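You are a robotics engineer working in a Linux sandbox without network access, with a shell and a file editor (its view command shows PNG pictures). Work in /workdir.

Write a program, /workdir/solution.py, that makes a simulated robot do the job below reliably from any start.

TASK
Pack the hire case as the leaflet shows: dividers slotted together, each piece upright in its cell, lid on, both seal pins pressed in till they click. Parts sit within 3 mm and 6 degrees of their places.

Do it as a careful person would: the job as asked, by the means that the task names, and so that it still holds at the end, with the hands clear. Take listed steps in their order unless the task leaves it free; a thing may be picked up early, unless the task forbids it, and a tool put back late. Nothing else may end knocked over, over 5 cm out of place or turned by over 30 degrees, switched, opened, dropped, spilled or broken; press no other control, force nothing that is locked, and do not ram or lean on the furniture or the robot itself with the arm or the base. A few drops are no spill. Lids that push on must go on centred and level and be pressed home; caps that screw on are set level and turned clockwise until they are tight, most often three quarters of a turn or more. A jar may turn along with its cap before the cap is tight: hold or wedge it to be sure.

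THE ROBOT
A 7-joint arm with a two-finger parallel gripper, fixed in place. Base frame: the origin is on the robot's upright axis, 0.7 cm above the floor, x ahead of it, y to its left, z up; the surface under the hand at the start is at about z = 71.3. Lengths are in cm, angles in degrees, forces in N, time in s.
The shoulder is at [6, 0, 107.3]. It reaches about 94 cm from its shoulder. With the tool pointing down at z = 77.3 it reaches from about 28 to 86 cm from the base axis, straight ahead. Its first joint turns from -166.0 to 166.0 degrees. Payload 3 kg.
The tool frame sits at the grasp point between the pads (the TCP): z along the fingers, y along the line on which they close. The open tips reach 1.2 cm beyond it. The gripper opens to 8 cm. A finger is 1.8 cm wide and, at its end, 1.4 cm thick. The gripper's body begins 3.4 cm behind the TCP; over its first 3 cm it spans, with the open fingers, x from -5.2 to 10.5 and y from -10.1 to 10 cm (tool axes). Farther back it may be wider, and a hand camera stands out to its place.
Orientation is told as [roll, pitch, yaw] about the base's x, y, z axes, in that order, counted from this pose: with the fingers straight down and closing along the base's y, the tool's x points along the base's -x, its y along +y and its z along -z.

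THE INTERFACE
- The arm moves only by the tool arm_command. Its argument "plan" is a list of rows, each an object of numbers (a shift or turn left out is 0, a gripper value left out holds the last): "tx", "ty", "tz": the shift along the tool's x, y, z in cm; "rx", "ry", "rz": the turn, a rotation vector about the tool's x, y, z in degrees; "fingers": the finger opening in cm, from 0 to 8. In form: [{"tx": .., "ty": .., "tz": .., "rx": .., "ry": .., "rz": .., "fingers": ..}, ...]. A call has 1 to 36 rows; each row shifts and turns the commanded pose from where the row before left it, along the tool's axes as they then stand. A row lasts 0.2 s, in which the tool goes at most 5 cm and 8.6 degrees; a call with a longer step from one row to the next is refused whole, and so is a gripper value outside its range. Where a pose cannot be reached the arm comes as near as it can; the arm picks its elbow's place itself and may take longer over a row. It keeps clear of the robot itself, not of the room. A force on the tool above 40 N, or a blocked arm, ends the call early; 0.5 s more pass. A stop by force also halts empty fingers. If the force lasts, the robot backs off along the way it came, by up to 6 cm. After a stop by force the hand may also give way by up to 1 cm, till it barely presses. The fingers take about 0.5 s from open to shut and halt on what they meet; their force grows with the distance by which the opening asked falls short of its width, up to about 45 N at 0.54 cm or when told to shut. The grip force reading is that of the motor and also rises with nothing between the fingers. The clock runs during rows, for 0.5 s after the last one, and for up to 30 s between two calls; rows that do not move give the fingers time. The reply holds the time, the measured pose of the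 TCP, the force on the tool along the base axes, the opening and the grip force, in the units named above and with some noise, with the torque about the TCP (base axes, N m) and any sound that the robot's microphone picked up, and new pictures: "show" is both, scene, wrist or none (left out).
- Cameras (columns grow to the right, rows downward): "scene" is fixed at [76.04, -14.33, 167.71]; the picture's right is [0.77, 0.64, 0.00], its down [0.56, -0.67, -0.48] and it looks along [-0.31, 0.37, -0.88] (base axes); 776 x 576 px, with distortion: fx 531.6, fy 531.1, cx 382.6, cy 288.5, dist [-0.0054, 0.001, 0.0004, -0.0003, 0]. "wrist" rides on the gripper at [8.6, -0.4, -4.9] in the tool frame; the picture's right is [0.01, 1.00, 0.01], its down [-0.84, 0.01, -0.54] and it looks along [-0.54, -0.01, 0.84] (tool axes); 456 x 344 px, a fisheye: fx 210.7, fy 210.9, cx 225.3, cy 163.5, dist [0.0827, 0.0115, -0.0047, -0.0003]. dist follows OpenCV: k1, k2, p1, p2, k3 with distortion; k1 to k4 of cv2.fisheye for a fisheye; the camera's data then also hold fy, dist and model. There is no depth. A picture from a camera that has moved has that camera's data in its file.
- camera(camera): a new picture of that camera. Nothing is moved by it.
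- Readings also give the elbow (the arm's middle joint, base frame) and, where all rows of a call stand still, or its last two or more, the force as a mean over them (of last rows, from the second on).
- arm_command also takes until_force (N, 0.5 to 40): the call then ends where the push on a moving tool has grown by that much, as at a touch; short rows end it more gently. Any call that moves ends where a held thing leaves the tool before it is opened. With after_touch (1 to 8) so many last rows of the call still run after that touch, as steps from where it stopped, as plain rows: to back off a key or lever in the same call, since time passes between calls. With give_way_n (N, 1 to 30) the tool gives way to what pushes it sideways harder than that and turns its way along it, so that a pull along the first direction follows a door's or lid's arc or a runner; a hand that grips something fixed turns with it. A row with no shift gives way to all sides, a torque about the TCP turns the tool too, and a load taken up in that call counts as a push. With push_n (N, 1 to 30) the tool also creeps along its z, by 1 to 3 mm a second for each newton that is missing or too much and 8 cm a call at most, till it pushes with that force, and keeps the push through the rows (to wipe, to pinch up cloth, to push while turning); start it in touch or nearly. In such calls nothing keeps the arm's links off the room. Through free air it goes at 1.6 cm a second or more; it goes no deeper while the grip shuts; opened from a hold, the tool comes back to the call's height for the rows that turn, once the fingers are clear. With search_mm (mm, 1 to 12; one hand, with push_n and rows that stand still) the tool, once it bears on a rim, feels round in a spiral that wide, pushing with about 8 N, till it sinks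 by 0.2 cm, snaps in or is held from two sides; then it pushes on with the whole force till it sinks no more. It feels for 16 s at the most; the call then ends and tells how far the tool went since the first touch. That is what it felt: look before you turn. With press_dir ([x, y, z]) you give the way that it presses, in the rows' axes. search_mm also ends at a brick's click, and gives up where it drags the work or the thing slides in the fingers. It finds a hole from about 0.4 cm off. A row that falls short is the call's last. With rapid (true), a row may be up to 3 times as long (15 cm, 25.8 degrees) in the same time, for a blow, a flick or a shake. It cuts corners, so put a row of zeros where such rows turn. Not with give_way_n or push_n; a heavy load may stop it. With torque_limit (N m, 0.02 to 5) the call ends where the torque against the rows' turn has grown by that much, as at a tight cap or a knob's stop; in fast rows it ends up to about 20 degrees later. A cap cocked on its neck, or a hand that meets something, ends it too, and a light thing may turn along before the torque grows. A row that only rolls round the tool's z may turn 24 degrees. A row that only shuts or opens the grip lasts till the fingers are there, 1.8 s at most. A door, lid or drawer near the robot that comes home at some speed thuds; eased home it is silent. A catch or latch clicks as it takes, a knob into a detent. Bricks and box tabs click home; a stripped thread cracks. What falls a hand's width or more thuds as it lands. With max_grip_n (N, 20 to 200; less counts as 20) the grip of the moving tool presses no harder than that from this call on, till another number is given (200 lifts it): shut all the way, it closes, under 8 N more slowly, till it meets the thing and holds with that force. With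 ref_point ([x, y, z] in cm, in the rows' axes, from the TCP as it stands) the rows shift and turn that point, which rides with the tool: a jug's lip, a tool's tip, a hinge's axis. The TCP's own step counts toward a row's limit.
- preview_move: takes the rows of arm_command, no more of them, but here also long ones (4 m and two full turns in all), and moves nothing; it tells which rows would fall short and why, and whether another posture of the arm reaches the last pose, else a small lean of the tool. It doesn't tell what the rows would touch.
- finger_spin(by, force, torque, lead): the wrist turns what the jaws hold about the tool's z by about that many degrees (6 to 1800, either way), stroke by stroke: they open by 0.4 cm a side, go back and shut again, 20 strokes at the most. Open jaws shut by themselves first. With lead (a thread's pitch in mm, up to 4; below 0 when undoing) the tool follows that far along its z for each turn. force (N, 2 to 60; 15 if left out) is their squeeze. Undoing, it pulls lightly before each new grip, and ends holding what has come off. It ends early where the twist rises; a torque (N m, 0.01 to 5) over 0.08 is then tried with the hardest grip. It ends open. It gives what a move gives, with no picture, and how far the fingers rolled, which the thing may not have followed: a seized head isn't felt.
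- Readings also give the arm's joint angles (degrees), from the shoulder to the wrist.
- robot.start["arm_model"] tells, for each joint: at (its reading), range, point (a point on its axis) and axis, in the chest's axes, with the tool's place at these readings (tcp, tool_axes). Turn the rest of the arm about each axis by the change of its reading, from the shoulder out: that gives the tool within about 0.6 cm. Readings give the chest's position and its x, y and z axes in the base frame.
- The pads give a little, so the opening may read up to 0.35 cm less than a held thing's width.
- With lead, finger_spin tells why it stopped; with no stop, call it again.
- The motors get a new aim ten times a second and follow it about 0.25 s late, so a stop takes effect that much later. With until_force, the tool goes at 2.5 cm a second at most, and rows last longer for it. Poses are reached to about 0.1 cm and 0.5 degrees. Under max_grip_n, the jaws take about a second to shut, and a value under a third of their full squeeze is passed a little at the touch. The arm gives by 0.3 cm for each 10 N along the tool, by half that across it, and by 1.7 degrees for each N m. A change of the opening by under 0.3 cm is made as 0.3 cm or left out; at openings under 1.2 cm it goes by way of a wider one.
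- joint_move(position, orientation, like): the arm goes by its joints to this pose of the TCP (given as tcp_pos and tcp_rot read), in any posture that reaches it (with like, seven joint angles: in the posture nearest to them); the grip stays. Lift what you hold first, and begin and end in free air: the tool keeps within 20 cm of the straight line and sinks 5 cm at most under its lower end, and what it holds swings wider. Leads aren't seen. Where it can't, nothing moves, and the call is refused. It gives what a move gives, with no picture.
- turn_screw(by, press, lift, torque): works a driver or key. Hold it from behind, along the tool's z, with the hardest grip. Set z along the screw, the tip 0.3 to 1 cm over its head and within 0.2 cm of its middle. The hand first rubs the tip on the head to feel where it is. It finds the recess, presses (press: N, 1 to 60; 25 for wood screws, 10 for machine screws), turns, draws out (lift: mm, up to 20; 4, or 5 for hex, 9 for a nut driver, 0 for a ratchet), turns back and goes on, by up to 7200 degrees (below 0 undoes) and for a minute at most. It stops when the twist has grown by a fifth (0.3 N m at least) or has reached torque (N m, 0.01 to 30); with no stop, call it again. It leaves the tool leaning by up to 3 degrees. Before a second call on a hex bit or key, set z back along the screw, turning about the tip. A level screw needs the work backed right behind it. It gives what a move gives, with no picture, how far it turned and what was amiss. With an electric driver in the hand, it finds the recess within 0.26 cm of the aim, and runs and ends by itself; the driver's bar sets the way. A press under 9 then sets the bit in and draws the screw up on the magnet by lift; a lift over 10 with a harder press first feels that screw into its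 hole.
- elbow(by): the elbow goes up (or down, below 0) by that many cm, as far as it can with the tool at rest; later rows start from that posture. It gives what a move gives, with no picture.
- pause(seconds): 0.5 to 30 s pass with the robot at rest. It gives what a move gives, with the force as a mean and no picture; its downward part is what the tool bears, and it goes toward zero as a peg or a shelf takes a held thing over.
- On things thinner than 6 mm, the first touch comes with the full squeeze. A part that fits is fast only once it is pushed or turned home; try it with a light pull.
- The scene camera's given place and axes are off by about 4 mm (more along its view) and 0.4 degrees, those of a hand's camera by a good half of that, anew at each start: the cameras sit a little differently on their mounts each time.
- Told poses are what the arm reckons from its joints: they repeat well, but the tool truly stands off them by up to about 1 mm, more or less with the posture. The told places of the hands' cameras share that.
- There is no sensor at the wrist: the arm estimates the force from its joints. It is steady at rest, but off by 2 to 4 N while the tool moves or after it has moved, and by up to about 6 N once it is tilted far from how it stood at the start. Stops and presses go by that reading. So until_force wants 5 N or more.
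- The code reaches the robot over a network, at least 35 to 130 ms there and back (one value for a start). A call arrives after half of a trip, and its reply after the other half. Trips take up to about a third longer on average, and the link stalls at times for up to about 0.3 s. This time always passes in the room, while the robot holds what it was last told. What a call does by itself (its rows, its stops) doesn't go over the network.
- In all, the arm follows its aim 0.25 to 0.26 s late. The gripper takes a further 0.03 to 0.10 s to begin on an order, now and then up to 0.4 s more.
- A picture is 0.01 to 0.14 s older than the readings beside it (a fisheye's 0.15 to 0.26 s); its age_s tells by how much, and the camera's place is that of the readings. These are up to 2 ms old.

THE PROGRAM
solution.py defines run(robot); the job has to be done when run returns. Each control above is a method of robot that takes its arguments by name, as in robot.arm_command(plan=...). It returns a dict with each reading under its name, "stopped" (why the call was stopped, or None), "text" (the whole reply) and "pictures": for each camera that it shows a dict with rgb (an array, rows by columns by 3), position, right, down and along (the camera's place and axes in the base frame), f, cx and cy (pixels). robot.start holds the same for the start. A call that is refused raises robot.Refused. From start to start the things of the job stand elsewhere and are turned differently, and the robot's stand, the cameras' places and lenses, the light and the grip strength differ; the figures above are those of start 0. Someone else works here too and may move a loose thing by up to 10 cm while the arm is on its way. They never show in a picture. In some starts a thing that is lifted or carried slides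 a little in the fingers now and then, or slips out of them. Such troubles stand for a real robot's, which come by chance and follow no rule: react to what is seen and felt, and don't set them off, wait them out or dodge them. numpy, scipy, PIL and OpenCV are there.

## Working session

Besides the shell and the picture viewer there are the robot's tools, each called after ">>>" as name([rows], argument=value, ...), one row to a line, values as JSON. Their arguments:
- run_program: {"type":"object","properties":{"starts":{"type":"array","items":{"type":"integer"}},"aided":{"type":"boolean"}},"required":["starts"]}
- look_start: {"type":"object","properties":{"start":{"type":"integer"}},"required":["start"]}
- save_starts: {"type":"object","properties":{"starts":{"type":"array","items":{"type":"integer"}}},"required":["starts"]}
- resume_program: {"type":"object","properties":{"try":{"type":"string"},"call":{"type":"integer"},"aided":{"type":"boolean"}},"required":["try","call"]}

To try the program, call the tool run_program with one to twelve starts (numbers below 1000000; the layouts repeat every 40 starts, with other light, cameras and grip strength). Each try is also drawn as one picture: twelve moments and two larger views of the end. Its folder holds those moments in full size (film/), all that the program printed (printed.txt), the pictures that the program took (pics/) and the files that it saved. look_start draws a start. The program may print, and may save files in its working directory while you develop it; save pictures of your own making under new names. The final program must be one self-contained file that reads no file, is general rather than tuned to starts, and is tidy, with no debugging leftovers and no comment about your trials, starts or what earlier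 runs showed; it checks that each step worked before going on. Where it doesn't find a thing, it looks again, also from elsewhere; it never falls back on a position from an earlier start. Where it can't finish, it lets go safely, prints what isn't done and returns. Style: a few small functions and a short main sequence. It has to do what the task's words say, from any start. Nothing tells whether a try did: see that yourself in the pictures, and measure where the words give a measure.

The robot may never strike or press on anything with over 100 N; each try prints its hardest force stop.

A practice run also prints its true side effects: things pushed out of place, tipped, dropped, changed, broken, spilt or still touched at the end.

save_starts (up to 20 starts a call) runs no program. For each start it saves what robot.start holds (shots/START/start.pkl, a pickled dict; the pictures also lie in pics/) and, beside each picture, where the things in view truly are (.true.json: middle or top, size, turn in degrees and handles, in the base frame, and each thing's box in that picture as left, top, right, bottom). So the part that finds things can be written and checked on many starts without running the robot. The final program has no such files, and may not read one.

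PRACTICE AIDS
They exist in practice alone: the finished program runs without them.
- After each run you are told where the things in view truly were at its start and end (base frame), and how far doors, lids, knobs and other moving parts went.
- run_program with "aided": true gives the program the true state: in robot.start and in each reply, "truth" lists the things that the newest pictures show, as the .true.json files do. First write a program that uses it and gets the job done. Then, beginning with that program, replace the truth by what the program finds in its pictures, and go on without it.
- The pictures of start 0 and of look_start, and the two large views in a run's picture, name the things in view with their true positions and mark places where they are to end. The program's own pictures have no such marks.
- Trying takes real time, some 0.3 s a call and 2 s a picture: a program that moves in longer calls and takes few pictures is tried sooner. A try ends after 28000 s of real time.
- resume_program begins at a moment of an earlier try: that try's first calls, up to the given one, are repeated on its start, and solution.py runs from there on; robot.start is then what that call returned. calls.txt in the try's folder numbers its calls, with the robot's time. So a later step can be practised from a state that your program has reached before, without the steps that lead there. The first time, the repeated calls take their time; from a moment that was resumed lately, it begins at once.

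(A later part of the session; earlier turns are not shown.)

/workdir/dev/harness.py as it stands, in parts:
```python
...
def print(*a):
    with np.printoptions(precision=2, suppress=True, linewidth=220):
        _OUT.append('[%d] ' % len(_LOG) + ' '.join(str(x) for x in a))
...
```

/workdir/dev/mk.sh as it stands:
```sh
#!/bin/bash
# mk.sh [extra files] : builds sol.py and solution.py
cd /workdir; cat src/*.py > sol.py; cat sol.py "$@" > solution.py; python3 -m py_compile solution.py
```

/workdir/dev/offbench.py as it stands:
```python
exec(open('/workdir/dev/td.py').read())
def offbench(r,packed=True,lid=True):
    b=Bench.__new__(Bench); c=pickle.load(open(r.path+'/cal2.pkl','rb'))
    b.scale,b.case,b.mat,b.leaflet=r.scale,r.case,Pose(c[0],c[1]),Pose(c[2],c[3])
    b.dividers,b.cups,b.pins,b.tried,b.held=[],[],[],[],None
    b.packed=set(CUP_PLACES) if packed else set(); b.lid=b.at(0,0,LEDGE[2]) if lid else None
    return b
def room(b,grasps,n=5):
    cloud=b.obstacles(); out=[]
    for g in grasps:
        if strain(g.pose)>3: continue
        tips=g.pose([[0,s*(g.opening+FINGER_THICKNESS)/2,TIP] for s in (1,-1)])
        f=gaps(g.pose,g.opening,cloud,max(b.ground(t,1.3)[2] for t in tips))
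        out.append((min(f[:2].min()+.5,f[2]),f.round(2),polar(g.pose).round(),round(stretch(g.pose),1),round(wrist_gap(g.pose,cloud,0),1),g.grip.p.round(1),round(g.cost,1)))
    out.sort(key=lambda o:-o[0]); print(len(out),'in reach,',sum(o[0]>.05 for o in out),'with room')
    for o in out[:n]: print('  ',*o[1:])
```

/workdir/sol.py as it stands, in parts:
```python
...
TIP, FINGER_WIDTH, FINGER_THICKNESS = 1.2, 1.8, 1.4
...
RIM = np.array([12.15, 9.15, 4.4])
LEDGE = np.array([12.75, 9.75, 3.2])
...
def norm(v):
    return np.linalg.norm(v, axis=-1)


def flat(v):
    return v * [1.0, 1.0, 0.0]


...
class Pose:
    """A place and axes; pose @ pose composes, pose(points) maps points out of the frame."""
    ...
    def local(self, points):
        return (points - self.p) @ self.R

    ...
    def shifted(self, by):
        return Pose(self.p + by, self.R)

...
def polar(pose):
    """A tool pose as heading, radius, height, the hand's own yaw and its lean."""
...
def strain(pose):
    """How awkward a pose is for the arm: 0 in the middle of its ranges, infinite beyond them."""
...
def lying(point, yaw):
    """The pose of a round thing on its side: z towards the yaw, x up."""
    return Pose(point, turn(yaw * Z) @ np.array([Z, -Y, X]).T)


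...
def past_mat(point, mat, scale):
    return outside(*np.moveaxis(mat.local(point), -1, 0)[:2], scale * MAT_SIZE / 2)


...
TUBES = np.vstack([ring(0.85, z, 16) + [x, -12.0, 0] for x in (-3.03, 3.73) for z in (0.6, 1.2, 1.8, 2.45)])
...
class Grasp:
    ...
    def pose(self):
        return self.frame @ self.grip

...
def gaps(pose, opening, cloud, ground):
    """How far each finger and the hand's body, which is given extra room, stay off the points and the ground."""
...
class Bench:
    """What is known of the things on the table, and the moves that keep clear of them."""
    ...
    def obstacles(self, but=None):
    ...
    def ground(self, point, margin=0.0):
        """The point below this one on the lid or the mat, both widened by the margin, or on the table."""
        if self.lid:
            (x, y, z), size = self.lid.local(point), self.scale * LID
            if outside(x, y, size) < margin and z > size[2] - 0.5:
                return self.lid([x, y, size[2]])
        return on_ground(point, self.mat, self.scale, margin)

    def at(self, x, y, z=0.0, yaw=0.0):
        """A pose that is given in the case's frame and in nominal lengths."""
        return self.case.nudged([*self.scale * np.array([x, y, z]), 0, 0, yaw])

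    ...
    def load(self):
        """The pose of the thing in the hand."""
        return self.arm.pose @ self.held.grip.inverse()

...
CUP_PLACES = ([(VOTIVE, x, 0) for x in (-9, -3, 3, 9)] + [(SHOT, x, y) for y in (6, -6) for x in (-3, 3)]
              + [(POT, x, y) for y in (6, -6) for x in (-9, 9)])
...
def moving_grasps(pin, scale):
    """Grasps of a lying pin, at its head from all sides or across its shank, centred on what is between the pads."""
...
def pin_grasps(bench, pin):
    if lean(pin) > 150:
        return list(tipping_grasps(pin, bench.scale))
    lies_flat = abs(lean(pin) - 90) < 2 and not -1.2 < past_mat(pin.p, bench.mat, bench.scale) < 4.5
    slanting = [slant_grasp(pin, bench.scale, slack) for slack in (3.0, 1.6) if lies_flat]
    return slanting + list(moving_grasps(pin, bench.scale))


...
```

View /tmp/a.png

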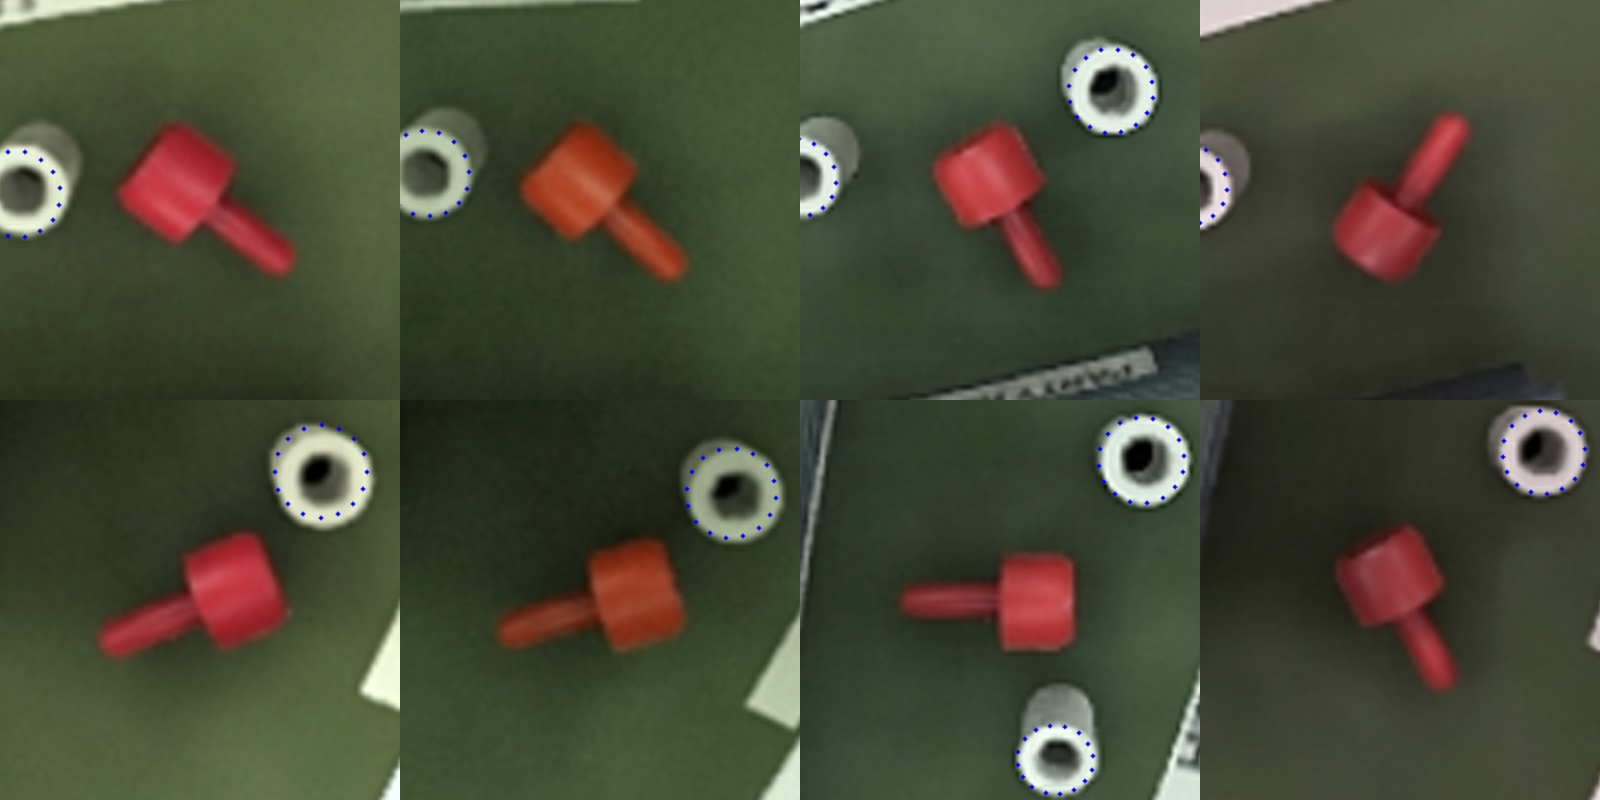

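```bash
cd /workdir && cat dev/t.py | head -50; ls -d */*/cal2.pkl */*/*/cal2.pkl 2>/dev/null | wc -l; ls -d */*/cal2.pkl 2>/dev/null | tail -40 | tr '\n' ' '; grep -n "secure_pins" src/*.py; cat src/f_case.py | sed -n 50,89p
```

```text
import sys; sys.path.insert(0,'/workdir'); sys.path.insert(0,'/workdir/dev')
import pickle, glob, time, json
from sol import *
import sol
from vis0 import tile
np.set_printoptions(precision=3,suppress=True,linewidth=200)
def tool_of(o): return Pose(np.array(o['tcp_pos'],float),Rotation.from_euler('xyz',o['tcp_rot'],degrees=True).as_matrix()@DOWN)
def wv(o,mount): return View(o['pictures']['wrist'],mount,tool_of(o),o['width'])
def draw(view,ptsets,crop=None,size=450,cols=((0,255,255),(255,0,255),(0,0,255),(255,255,0)),text=None,gain=1.):
    im=np.clip(view.data['rgb'][...,::-1]*float(gain),0,255).astype(np.uint8); qs=[view.project(np.reshape(p,(-1,3))) for p in ptsets]
    if crop is None: k=size/im.shape[1]; o=np.zeros(2); sh=(size,int(im.shape[0]*k))
    else:
        q=view.project(np.reshape(crop,(-1,3))) if crop is not True else np.vstack(qs)
        q=np.clip(q,0,[im.shape[1],im.shape[0]])
        lo,hi=q.min(0)-8,q.max(0)+8; w=(hi-lo).max(); o=(lo+hi)/2-w/2; k=size/w; sh=(size,size)
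    out=cv2.warpAffine(im,np.array([[k,0,-k*o[0]],[0,k,-k*o[1]]]),sh,flags=cv2.INTER_CUBIC if k>=1 else cv2.INTER_LINEAR)
    for i,q in enumerate(qs):
        for x,y in (q-o)*k:
            if -9<x<3000 and -9<y<3000: cv2.circle(out,(int(round(x)),int(round(y))),1 if k>1.4 else 0,cols[i%len(cols)],-1)
    if text is not None: cv2.putText(out,str(text),(4,18),0,.6,(0,255,255),2)
    return out
def ray(view,px):
    r=least_squares(lambda d:view.project(view.camera(np.r_[d,1.]))-px,[0,0.]).x
    return view.camera.p,unit(view.camera.R@np.r_[r,1.])
def hit(view,px,z):
    c,d=ray(view,np.array(px,float)); return c+d*(z-c[2])/d[2]
def start0():
    L=pickle.load(open('/workdir/runs/004_start0/log.pkl','rb'))[1:]+pickle.load(open('/workdir/runs/005_start0/log.pkl','rb'))[1:15]
    m=np.array([-0.069,-0.048,-0.259,-0.032,0.177,-0.19])
    h0,h1=np.array([34.16,42.076,71.92]),np.array([54.065,22.,71.92])
    return [wv(o,m) for o in L],Pose((h0+h1)/2,turn(heading(h1-h0)*Z))
def fitdims(vs,pose,d,fn,free=(0,1,2,5),spans=(5,3,2,2,2)):
    """fn(d)-> list of ('sil'|'line', points, contrast, n)"""
    d=np.array(d,float); free=list(free)
    for span in spans:
        M=[]
        for v in vs:
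            for k,(kind,S,con,n) in enumerate(fn(d)):
                idx=np.arange(len(S))
                if kind=='sil': idx=cv2.convexHull(np.float32(v.project(pose(S))),None,True,False)[:,0]; idx=np.r_[idx,idx[0]]
                Wt=np.eye(len(S))[idx]
                way=np.r_[0,np.cumsum(norm(np.diff(S[idx],axis=0)))]; at=(np.arange(n)[:,None]+[.5,.52])*way[-1]/n
                W=np.stack([np.interp(at,way,c) for c in Wt.T],-1); E=W@S
                ok=v.shows(v.project(pose(E[:,0])))
                q,nn,st=find_edges(v,pose(E),con,span); ok&=st>.04
                M.append((v,k,W[ok,0],q[ok],nn[ok]))
        def ap(x):
            st=np.zeros(6); st[free]=x[:len(free)]; return pose.nudged(st),d+x[len(free):]
        def res(x):
            P,dd=ap(x); S=fn(dd)
192
runs/062_start162/cal2.pkl runs/062_start163/cal2.pkl runs/064_start158/cal2.pkl runs/064_start159/cal2.pkl runs/064_start162/cal2.pkl runs/064_start163/cal2.pkl runs/065_start162/cal2.pkl runs/065_start163/cal2.pkl runs/066_start164/cal2.pkl runs/066_start165/cal2.pkl runs/066_start166/cal2.pkl runs/066_start167/cal2.pkl runs/066_start168/cal2.pkl runs/066_start169/cal2.pkl runs/066_start170/cal2.pkl runs/066_start171/cal2.pkl runs/066_start172/cal2.pkl runs/066_start173/cal2.pkl runs/066_start174/cal2.pkl runs/066_start175/cal2.pkl runs/067_start164/cal2.pkl runs/067_start176/cal2.pkl runs/067_start177/cal2.pkl runs/067_start178/cal2.pkl runs/067_start179/cal2.pkl runs/067_start180/cal2.pkl runs/067_start181/cal2.pkl runs/067_start182/cal2.pkl runs/070_start183/cal2.pkl runs/070_start184/cal2.pkl runs/070_start185/cal2.pkl runs/070_start186/cal2.pkl runs/070_start187/cal2.pkl runs/070_start188/cal2.pkl runs/070_start189/cal2.pkl runs/070_start190/cal2.pkl runs/070_start191/cal2.pkl runs/070_start192/cal2.pkl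 runs/070_start193/cal2.pkl runs/070_start194/cal2.pkl src/f_case.py:83:    secure_pins(bench)
src/h_cups.py:294:        secure_pins(bench)
src/j_pins.py:95:def secure_pins(bench):
        bench.mat = spot_mat([scene, *views], ROUGH_WORK_HEIGHT) or bench.mat
    raise Trouble("the case isn't to be seen")


def locate_lid(bench):
    """Looks for the lid where it was last, behind the dividers and on the case. Returns the views that show it."""
    spots = [bench.store([x, y, 0]) for x, y in ((-2, 18), (-10, 26), (6, 8))] + [bench.at(0, 0, LEDGE[2]).p]
    for spot in ([bench.lid.p] if bench.lid else []) + spots:
        views = [bench.look_at(spot + 4 * Z, distance, yaw) for distance, yaw in ((32, 70), (26, 0))]
        fit = find_lid(views, spot, bench.scale)
        print("lid", bench.case.local(fit.pose.p), round(wrap(fit.pose.yaw - bench.case.yaw, 180)), round(lean(fit.pose), 1), round(fit.support, 2))  #D
        if fit.support > 0.5:
            bench.lid = fit.pose
            return views
    raise Trouble("the lid isn't to be seen")


def feel_floor(bench):
    """Touches the case's floor. Returns how much higher it is than it looked."""
    arm = bench.arm
    bench.go(Pose(bench.case([0, 0, 8]), hand(outward(bench.case.p))), fingers=0)
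    if arm.sink(5.5, step=0.5) or not arm.sink(2.5, step=0.12):
        raise Trouble("the case's floor isn't where it seemed to be")
    rise = arm.pose.p[2] - TIP - FLOOR - bench.case.p[2]
    print("floor", rise, arm.reply["ft_force"])  #D
    arm.shift(7 * Z, 1.5)
    return rise


def study_table(bench):
    """Finds everything on the table, and sets the measures right by a touch once nothing can roll off."""
    views = measure_case(bench)
    survey_table(bench)
    secure_pins(bench)
    rise = feel_floor(bench) * Z
    doubt = (0.3, 0.3, 0, 0, 0, 1, 0.01, *MOUNT_DOUBT)
    fit = refine(views, bench.case.shifted(rise), case_model(bench.scale), doubt, (3, 2, 2))
    bench.case, bench.mat, bench.scale = fit.pose, bench.mat.shifted(rise), bench.scale * fit.growth
    print("case", bench.case.p, bench.scale, fit.support, bench.arm.mount, "mat", bench.case.local(bench.mat.p), "leaflet", bench.case.local(bench.leaflet.p))  #D
    _pk.dump((bench.case.p, bench.case.R, bench.scale, bench.arm.mount), open("cal.pkl", "wb")); _pk.dump((bench.mat.p, bench.mat.R, bench.leaflet.p, bench.leaflet.R), open("cal2.pkl", "wb"))  #D
```

```bash
cd /workdir && sed -n 1,50p src/f_case.py | grep -n "survey_table" -A14 | head -40; sed -n 280,296p src/h_cups.py
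cat > /tmp/q12.py <<'E'
exec(open('/workdir/dev/offbench.py').read())
import os
best={}
for f in sorted(glob.glob('/workdir/runs/*/cal2.pkl')):
    d=os.path.dirname(f); n=os.path.basename(d)
    if os.path.exists(d+'/log.pkl') or glob.glob(d+'/log*'): best[int(n.split('start')[1].split('_')[0])%40]=n
out={}
for k,name in sorted(best.items()):
    try:
        r=Run(name); b=offbench(r)
        pins=[]
        for m in re.finditer(r'^pin \[(.*?)\] (-?\d+) (\d+) ([\d.]+)',open(r.path+'/out.txt').read(),re.M):
            p=r.case(np.array(m.group(1).split(),float))
            if float(m.group(4))>.58 and all(norm(p-q[0])>2 for q in pins): pins.append((p,float(m.group(2))+r.case.yaw,int(m.group(3))))
            if len(pins)==2: break
        out[k]=(name,b.scale,(b.case.p,b.case.R),(b.mat.p,b.mat.R),(b.leaflet.p,b.leaflet.R),pins)
        print(k,name,[(b.mat.local(p).round(1).tolist(),round(y),l) for p,y,l in pins],flush=True)
    except Exception as e: print(k,name,'ERR',e)
pickle.dump(out,open('/tmp/pins40.pkl','wb'))
E
time python3 /tmp/q12.py
```

```text
def centre_cups(bench):
    for place in CUP_PLACES:
        with suppress(Trouble):
            cup_is_in(bench, *place)


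def pack_cups(bench):
    survey_cups(bench)
    for place in CUP_PLACES:
        if place[0] is SHOT and not bench.without_glass:
            bench.without_glass = case_views(bench)
        persist(bench, bring_cup, cup_is_in, *place)
        secure_pins(bench)
    if bench.case_stirred:
        centre_cups(bench)
0 062_start160 []
1 062_start161 []
2 065_start162 []
3 065_start163 []
4 067_start164 []
5 066_start165 []
6 066_start166 []
7 066_start167 []
8 066_start168 []
9 066_start169 []
10 066_start170 []
11 066_start171 []
12 066_start172 []
13 066_start173 []
14 066_start174 []
15 066_start175 []
16 067_start176 []
17 067_start177 []
18 067_start178 []
19 067_start179 []
20 067_start180 []
21 067_start181 []
22 067_start182 []
23 070_start183 []
24 070_start184 []
25 070_start185 []
26 070_start186 []
27 070_start187 []
28 070_start188 []
29 070_start189 []
30 070_start190 []
31 070_start191 []
32 070_start192 []
33 070_start193 []
34 070_start194 []
35 062_start155 []
36 062_start156 []
37 062_start157 []
38 064_start158 []
39 064_start159 []
real	0m3.305s
user	0m3.401s
sys	0m0.088s
```

```bash
cd /workdir && grep -n "pin\|aside\|grasp" runs/066_start166/out.txt | head -40; grep -n "def survey_table" -A16 src/*.py
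```

```text
3:[22] pin [ -9.6  -15.82   1.03] -46 90 0.96
4:[24] pin [-16.89 -24.82   0.43] -57 90 0.96
9:[38] divider 23.4 grasp [1.68 0.   3.36] 1.0 relook [ 0. -0.  0.] 0.96
15:[67] divider 23.4 grasp [-1.68  0.    3.36] 1.0 relook [ 0.04 -0.06  0.  ] 0.89
20:[96] divider 17.4 grasp [0.   0.   3.36] 1.6 relook [ 0.01 -0.06  0.  ] 1.0
25:[116] pin [ -9.55 -15.69   1.03] -46 90 0.91
26:[118] pin [-16.94 -24.77   0.43] -57 90 0.81
29:[128] divider 17.4 grasp [0.   0.   3.36] 1.0 relook [ 0.01 -0.04  0.  ] 1.0
34:[157] divider 17.4 grasp [0.   0.   3.36] 1.6 relook [ 0.03 -0.01  0.  ] 1.0
39:[186] divider 17.4 grasp [0.   0.   3.36] 1.6 relook [ 0.03 -0.09  0.  ] 1.0
43:[214] votive glass [ 14.16 -18.98   0.  ] 0 grasp [34. 51.  0. -0.] 2.6 relook [-0.05 -0.07] 0.95
46:[228] votive glass [40.22 -0.44  0.  ] 0 grasp [64. 21.  0. -0.] 2.6 relook [-0.08 -0.02] 0.78
50:[245] votive glass [ 42.09 -16.84  -0.37] 12 grasp [ 54. -26.   7.   9.] 2.6 relook [-0.01 -0.  ] 0.83
54:[262] votive glass [  4.53 -19.47   0.  ] 0 grasp [31. 50.  0. -0.] 2.6 relook [-0.07 -0.08] 0.86
57:[279] shot glass [19.16  7.86  0.  ] 0 grasp [61. 45.  0. -0.] 2.6 relook [-0.1  -0.09] 0.61
60:[293] shot glass [33.86  9.1   0.  ] 0 grasp [68. 41.  0. -0.] 2.6 relook [-0.04  0.2 ] 0.65
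65:[318] shot glass [ 33.19 -12.66   0.  ] 0 grasp [50. 38.  0. -0.] 2.6 relook [-0.05  0.01] 0.64
68:[332] shot glass [ 24.13 -22.69  -0.19] 12 grasp [35. 24.  8. -9.] 2.6 relook [-0.04  0.04] 0.54
72:[349] sauce pot [31.95 -1.66  0.  ] 0 grasp [58. 45.  0. -0.] 2.6 relook [-0.11 -0.11] 0.96
75:[363] sauce pot [ 32.9  -22.16  -0.21] 16 grasp [ 42.  48.  13. -10.] 2.6 relook [-0.05  0.12] 0.71
81:[391] sauce pot [28.93 13.64 -0.17] 13 grasp [71. 51. -6. 11.] 2.6 relook [-0.02 -0.02] 0.69
87:[419] sauce pot [22.19 -0.99  0.  ] 0 grasp [54. 51.  0. -0.] 2.6 relook [-0.06 -0.08] 0.96
93:[439] pin [ -9.5  -15.67   1.03] -46 90 0.95
94:[441] pin [-16.93 -24.75   0.43] -57 90 0.94
95:[443] sauce pot [29.56 -6.06  0.  ] 0 grasp [53. 45.  0. -0.] 2.6 relook [-0.08 -0.03] 0.96
102:[482] pin [ -9.57 -15.71   1.03] -45 90 0.91
104:[486] pin [-17.01 -24.76   0.43] -57 90 0.93
106:[490]   grasp [0.53 0.   0.6 ] [83. 30. 73. -1.  0.  4.] 2.1 1.6 2.2 relook [0.   0.04 0.01] 0.89
108:[498]   aside [ 34.12 -15.97   1.03] [  4.  48.  73. -76.   4.   1.]
110:[509] pin [ 33.94 -15.89   1.03] 150 90 0.99
111:[511]   grasp [0.6 0.  1.1] [  5.  48.  74. 103. -49. -11.] 2.1 3.0 0 relook [ 0.   -0.06 -0.06] 1.0
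116:[533] pin [ -9.57 -15.72   1.03] -45 90 0.94
117:[536]   grasp [ 0.63 -0.02  0.6 ] [ 64.  35.  74.  14.   5. -19.] 2.4 1.6 4.0 relook [ 0.   -0.02 -0.08] 0.98
118:[541]   aside [ 34.12 -15.97   1.03] [  4.  49.  74. 180.   0.  20.]
120:[552] pin [ 34.05 -15.76   1.03] 58 90 0.92
121:[554]   grasp [0.6 0.  1.1] [  4.  49.  74.  13. -11.  49.] 2.1 3.0 0 relook [ 0.   -0.02 -0.05] 0.93
src/h_cups.py:131:def survey_table(bench):
src/h_cups.py-132-    survey_cups(bench)
src/h_cups.py-133-    survey_pins(bench, 2)
src/h_cups.py-134-
src/h_cups.py-135-
src/h_cups.py-136-def side_grip(x, z, yaw, pitch):
src/h_cups.py-137-    """The tool's pose in the frame of a round thing on its side; at yaw 0 the pitch leans the hand towards +z."""
src/h_cups.py-138-    return Pose(np.array([x, 0, z]), lying(X, 0).R.T @ hand(yaw, pitch))
src/h_cups.py-139-
src/h_cups.py-140-
src/h_cups.py-141-def standing_grasps(cup, scale):
src/h_cups.py-142-    """Grasps of the part that stands out of the case. A leaning hand reaches farther, most when it stays short."""
src/h_cups.py-143-    lowest = scale * (RIM[2] - FLOOR) + 0.25
src/h_cups.py-144-    for pitch, short in [(pitch, 0) for pitch in (0, 15, -15, 28, -28, 40)] + [(44, 0.4), (48, 0.8), (54, 1.3)]:
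src/h_cups.py-145-        height = lowest + TIP * np.cos(np.radians(pitch)) + FINGER_WIDTH / 2 * np.sin(np.radians(abs(pitch)))
src/h_cups.py-146-        height = max(height, scale * cup.kind.height + TIP - PAD_DEPTH)
src/h_cups.py-147-        cost = abs(pitch) / 12 + 3 * short + DETOUR * (short > 1)
```

```bash
cd /workdir && sed -i "s/r'^pin /r'^\\\\[\\\\d+\\\\] pin /" /tmp/q12.py && python3 /tmp/q12.py > /tmp/q12.txt; head -3 /tmp/q12.txt
cat > /tmp/q13.py <<'E'
exec(open('/workdir/dev/offbench.py').read())
from multiprocessing import Pool
D=pickle.load(open('/tmp/pins40.pkl','rb'))
def rate(b,grasps):
    cloud=b.obstacles(); out=[]
    for c,g in sorted(((g.cost+strain(g.pose),g) for g in grasps),key=lambda p:p[0]):
        if c==np.inf or out and c>min(o[0] for o in out): break
        tips=g.pose([[0,s*(g.opening+FINGER_THICKNESS)/2,TIP] for s in (1,-1)])
        f=gaps(g.pose,g.opening,cloud,max(b.ground(t,1.3)[2] for t in tips))
        if f[2]<=.05 or f[:2].min()<-.5: continue
        out.append((c+3*np.sum(np.maximum(1-f/.6,0)**2),f,g))
    if not out: return 'NONE'
    c,f,g=min(out,key=lambda o:o[0]); T=b.mat(b.scale*TUBES)
    way=min(gaps(g.pose.shifted(z*Z),g.opening,T,0)[:2].min() for z in (0,.6,1.2,1.8))
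    return 'c%5.1f f%s tube %.2f w%.1f s%.1f lean%3d'%(c,f.round(1).tolist(),way,g.width,g.slack,norm(polar(g.pose)[4:]))
def one(k):
    name,s,c,m,l,pins=D[k]; b=Bench.__new__(Bench); txt=[]
    b.scale,b.case,b.mat,b.leaflet=s,Pose(*c),Pose(*m),Pose(*l); b.dividers,b.cups,b.tried,b.held=[],[],[],None
    b.pins=[lying(p,y) for p,y,_ in pins]
    for pin in b.pins:
        d=norm(flat(b.mat(s*TUBES)-pin([0,0,.7]))).min()
        early=abs(past_mat(pin([0,0,.5]),b.mat,s))<.7 or b.case.local(pin.p)[1]>RIM[1]
        b.packed=set(CUP_PLACES); b.lid=b.at(0,0,LEDGE[2]); late=rate(b,pin_grasps(b,pin))
        t='%2d %s tube %.1f %s | %s'%(k,b.mat.local(pin.p)[:2].round(0),d,'EARLY' if early else '',late)
        if d<4 or late=='NONE' or float(late[1:6])>6:
            b.packed=set(); b.lid=None; t+=' || empty: '+rate(b,list(moving_grasps(pin,s)))
            txt.append(t)
    return txt
with Pool(4) as P:
    for t in P.imap(one,sorted(D)):
        for x in t: print(x,flush=True)
E
time python3 /tmp/q13.py
```

```text
0 062_start160 [([15.0, -13.6, 1.1], 109, 89), ([10.0, -10.2, 1.0], -10, 90)]
1 062_start161 [([16.4, -15.5, 1.1], -204, 88), ([-25.6, -17.7, 0.9], -91, 180)]
2 065_start162 [([4.0, -15.0, 1.1], 61, 92), ([-17.0, -18.7, 0.2], 80, 93)]
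 2 [  4. -15.] tube 1.6  | c  2.2 f[0.8, 0.8, 2.5] tube 0.90 w2.0 s1.6 lean  0 || empty: c  2.2 f[0.8, 0.8, 2.5] tube 0.90 w2.0 s1.6 lean  0
 3 [  2. -15.] tube 3.2  | c  3.6 f[0.6, 0.8, 2.4] tube 0.62 w4.0 s1.6 lean  0 || empty: c  2.3 f[0.8, 0.8, 0.5] tube 1.25 w2.1 s1.6 lean  0
 4 [ 7. 23.] tube 34.6 EARLY | NONE || empty: c  8.5 f[0.4, 0.6, 1.0] tube 9.00 w3.6 s1.6 lean 31
 5 [-7. -9.] tube 3.6  | c  5.1 f[0.8, 0.8, 0.7] tube 0.82 w2.4 s1.6 lean 15 || empty: c  2.5 f[0.5, 0.8, 0.4] tube 2.45 w2.1 s1.6 lean  0
 6 [ -7. -11.] tube 2.4  | c  8.0 f[0.8, 0.3, 0.4] tube 0.29 w4.1 s1.6 lean 44 || empty: c  2.8 f[0.7, 0.8, 0.3] tube 0.71 w2.1 s1.6 lean  0
 9 [  3. -16.] tube 3.9 EARLY | c  2.6 f[0.5, 0.8, 0.6] tube 0.53 w2.0 s1.6 lean  7 || empty: c  2.6 f[0.4, 0.8, 1.4] tube 0.44 w2.0 s1.6 lean  4
10 [ -4. -17.] tube 3.6  | c  3.6 f[0.6, 0.8, 0.4] tube 0.56 w2.4 s1.6 lean  4 || empty: c  3.2 f[0.5, 0.8, 1.2] tube 0.49 w2.4 s1.6 lean  0
12 [  6. -10.] tube 2.9  | c  4.5 f[0.8, 0.8, 0.7] tube 1.00 w3.9 s1.6 lean 15 || empty: c  3.6 f[0.8, 0.8, 1.6] tube 1.28 w3.9 s1.6 lean  0
16 [ -7. -10.] tube 3.3  | c  6.5 f[0.3, 0.3, 0.5] tube 1.48 w0.8 s1.6 lean 11 || empty: c  3.6 f[0.6, 0.8, 0.5] tube 2.17 w3.7 s1.6 lean  0
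17 [ -2. -17.] tube 2.9  | c  2.1 f[0.8, 0.8, 2.4] tube 1.99 w2.1 s1.6 lean  0 || empty: c  2.1 f[0.8, 0.8, 2.4] tube 1.99 w2.1 s1.6 lean  0
18 [ 1. -8.] tube 4.4  | c  9.2 f[0.7, 0.7, 0.2] tube 1.46 w3.9 s1.6 lean 15 || empty: c  3.7 f[0.8, 0.7, 0.5] tube 1.49 w3.8 s1.6 lean  0
18 [-5. 19.] tube 30.2 EARLY | NONE || empty: c  4.3 f[0.8, 0.8, 0.6] tube 9.00 w2.4 s1.6 lean  4
19 [ 9. 20.] tube 32.3 EARLY | c  6.4 f[0.8, 0.8, 0.4] tube 9.00 w3.9 s1.6 lean 12 || empty: c  3.6 f[0.8, 0.8, 1.2] tube 9.00 w3.9 s1.6 lean  0
21 [ -8. -13.] tube 3.6  | c  3.7 f[0.8, 0.8, 1.9] tube 0.92 w3.9 s1.6 lean  0 || empty: c  2.4 f[0.8, 0.8, 0.4] tube 1.62 w2.1 s1.6 lean  0
21 [  1. -16.] tube 3.8  | c  3.6 f[0.8, 0.8, 2.5] tube 1.12 w3.9 s1.6 lean  0 || empty: c  2.1 f[0.8, 0.8, 0.7] tube 0.76 w2.1 s1.6 lean  0
23 [ 0. -9.] tube 2.9  | c  5.0 f[0.8, 0.3, 0.4] tube 0.34 w3.8 s1.6 lean 12 || empty: c  3.6 f[0.8, 0.6, 1.1] tube 0.62 w3.8 s1.6 lean  0
24 [-4. -8.] tube 2.9  | c  7.9 f[0.8, 0.7, 0.4] tube 2.03 w3.8 s1.6 lean 15 || empty: c  4.5 f[0.8, 0.6, 0.5] tube 1.63 w4.1 s1.6 lean  4
25 [ 5. 16.] tube 27.5 EARLY | c  6.3 f[0.7, 0.7, 0.1] tube 9.00 w3.9 s1.6 lean 15 || empty: c  3.8 f[0.8, 0.8, 0.7] tube 9.00 w3.9 s1.6 lean  4
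27 [ -2. -14.] tube 1.6  | c  4.7 f[0.4, 0.4, 2.0] tube 0.41 w3.9 s0.8 lean  0 || empty: c  4.0 f[0.8, 0.8, 0.6] tube 1.11 w3.9 s1.6 lean  0
33 [-7. -9.] tube 3.4  | c  5.8 f[0.4, 0.3, 0.5] tube 0.33 w2.0 s0.8 lean 40 || empty: c  4.1 f[0.4, 0.8, 0.5] tube 2.37 w3.7 s1.6 lean  0
34 [ -8. -12.] tube 3.3  | c  7.0 f[0.1, 0.8, 0.4] tube 0.07 w3.9 s1.6 lean 12 || empty: c  4.1 f[0.4, 0.8, 0.7] tube 0.41 w3.9 s1.6 lean  3
34 [ -5. -16.] tube 2.9  | c  2.6 f[0.8, 0.4, 2.5] tube 1.96 w2.1 s1.6 lean  0 || empty: c  2.6 f[0.8, 0.4, 2.5] tube 1.96 w2.1 s1.6 lean  0
36 [ -0. -10.] tube 2.5  | c  9.0 f[0.6, 0.4, 0.3] tube 0.41 w0.8 s1.6 lean 24 || empty: c  4.6 f[0.5, 0.5, 0.6] tube 0.61 w0.8 s1.6 lean  3
36 [ -6. -15.] tube 3.1  | c  3.6 f[0.8, 0.8, 2.4] tube 1.62 w3.8 s1.6 lean  0 || empty: c  3.2 f[0.8, 0.8, 0.5] tube 0.78 w2.3 s1.6 lean  0
37 [ 5. 19.] tube 28.8 EARLY | c  7.4 f[0.8, 0.8, 0.2] tube 9.00 w2.3 s1.6 lean  7 || empty: c  3.1 f[0.8, 0.8, 0.6] tube 9.00 w2.2 s1.6 lean  0
real	0m53.818s
user	1m34.436s
sys	0m11.581s
```

```bash
cd /workdir && dev/mk.sh && python3 dev/final.py && cp dev/final_solution.py solution.py && cp solution.py dev/final_075.py && cp -r src src_v075 && diff dev/final_072.py solution.py; awk 'length>120' solution.py | wc -l; grep -c "#D\|truth\|pickle\|open(" solution.py
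```

```text
unused var differs {'zoom'}
unused var feature {'shown'}
2487 lines; over 120: 0 prints: 2
1184c1184
< TUBES = np.vstack([ring(0.8, z, 12) + [x, -12.1, 0] for x in (-3.38, 3.38) for z in (0.6, 1.2, 1.8, 2.45)])
---
> TUBES = np.vstack([ring(0.85, z, 16) + [x, -12.0, 0] for x in (-3.03, 3.73) for z in (0.6, 1.2, 1.8, 2.45)])
0
0
```

```bash
cd /workdir && grep -n "def differs" -B6 -A8 solution.py; grep -n "def feature" -B4 -A10 solution.py
```

```text
445-
446-def more(colour):
447-    """The contrast of a thing that has more of this colour than what is beside it."""
448-    return lambda steps, zoom: steps @ colour
449-
450-
451:def differs(steps, zoom):
452-    """The contrast of a thing of any colour."""
453-    return norm(steps) / np.sqrt(3)
454-
455-
456-def stripe(colour, width):
457-    """The contrast of a narrow face whose middle runs along the edge."""
458-    def contrast(steps, zoom):
459-        rise, half = steps @ colour, round(2 * np.clip(width * zoom, 2, 8))
1114-
1115-
1116-def edginess(views, points):
1117-    """A plan view of the edges that the pictures agree on."""
1118:    def feature(colours, shown):
1119-        smooth = cv2.GaussianBlur(colours, (0, 0), 0.8)
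1120-        return np.tanh(norm(np.hypot(*np.gradient(smooth, axis=(0, 1)))) / 0.06)
1121-    return plan_view(views, points, feature)
1122-
1123-
1124-def find_lid(views, spot, scale):
1125-    """The lid within 15 cm of a spot: a plain rectangle with the handle in its middle, maybe propped on something."""
1126-    def shape(x, y):
1127-        out, handle = outside(x, y, scale * LID), outside(x, y, scale * HANDLE)
1128-        return np.select([handle < 0.3, handle < 1, out < -0.6, out < 0.3], [3.0, 0.0, -0.25, 1.0])
```

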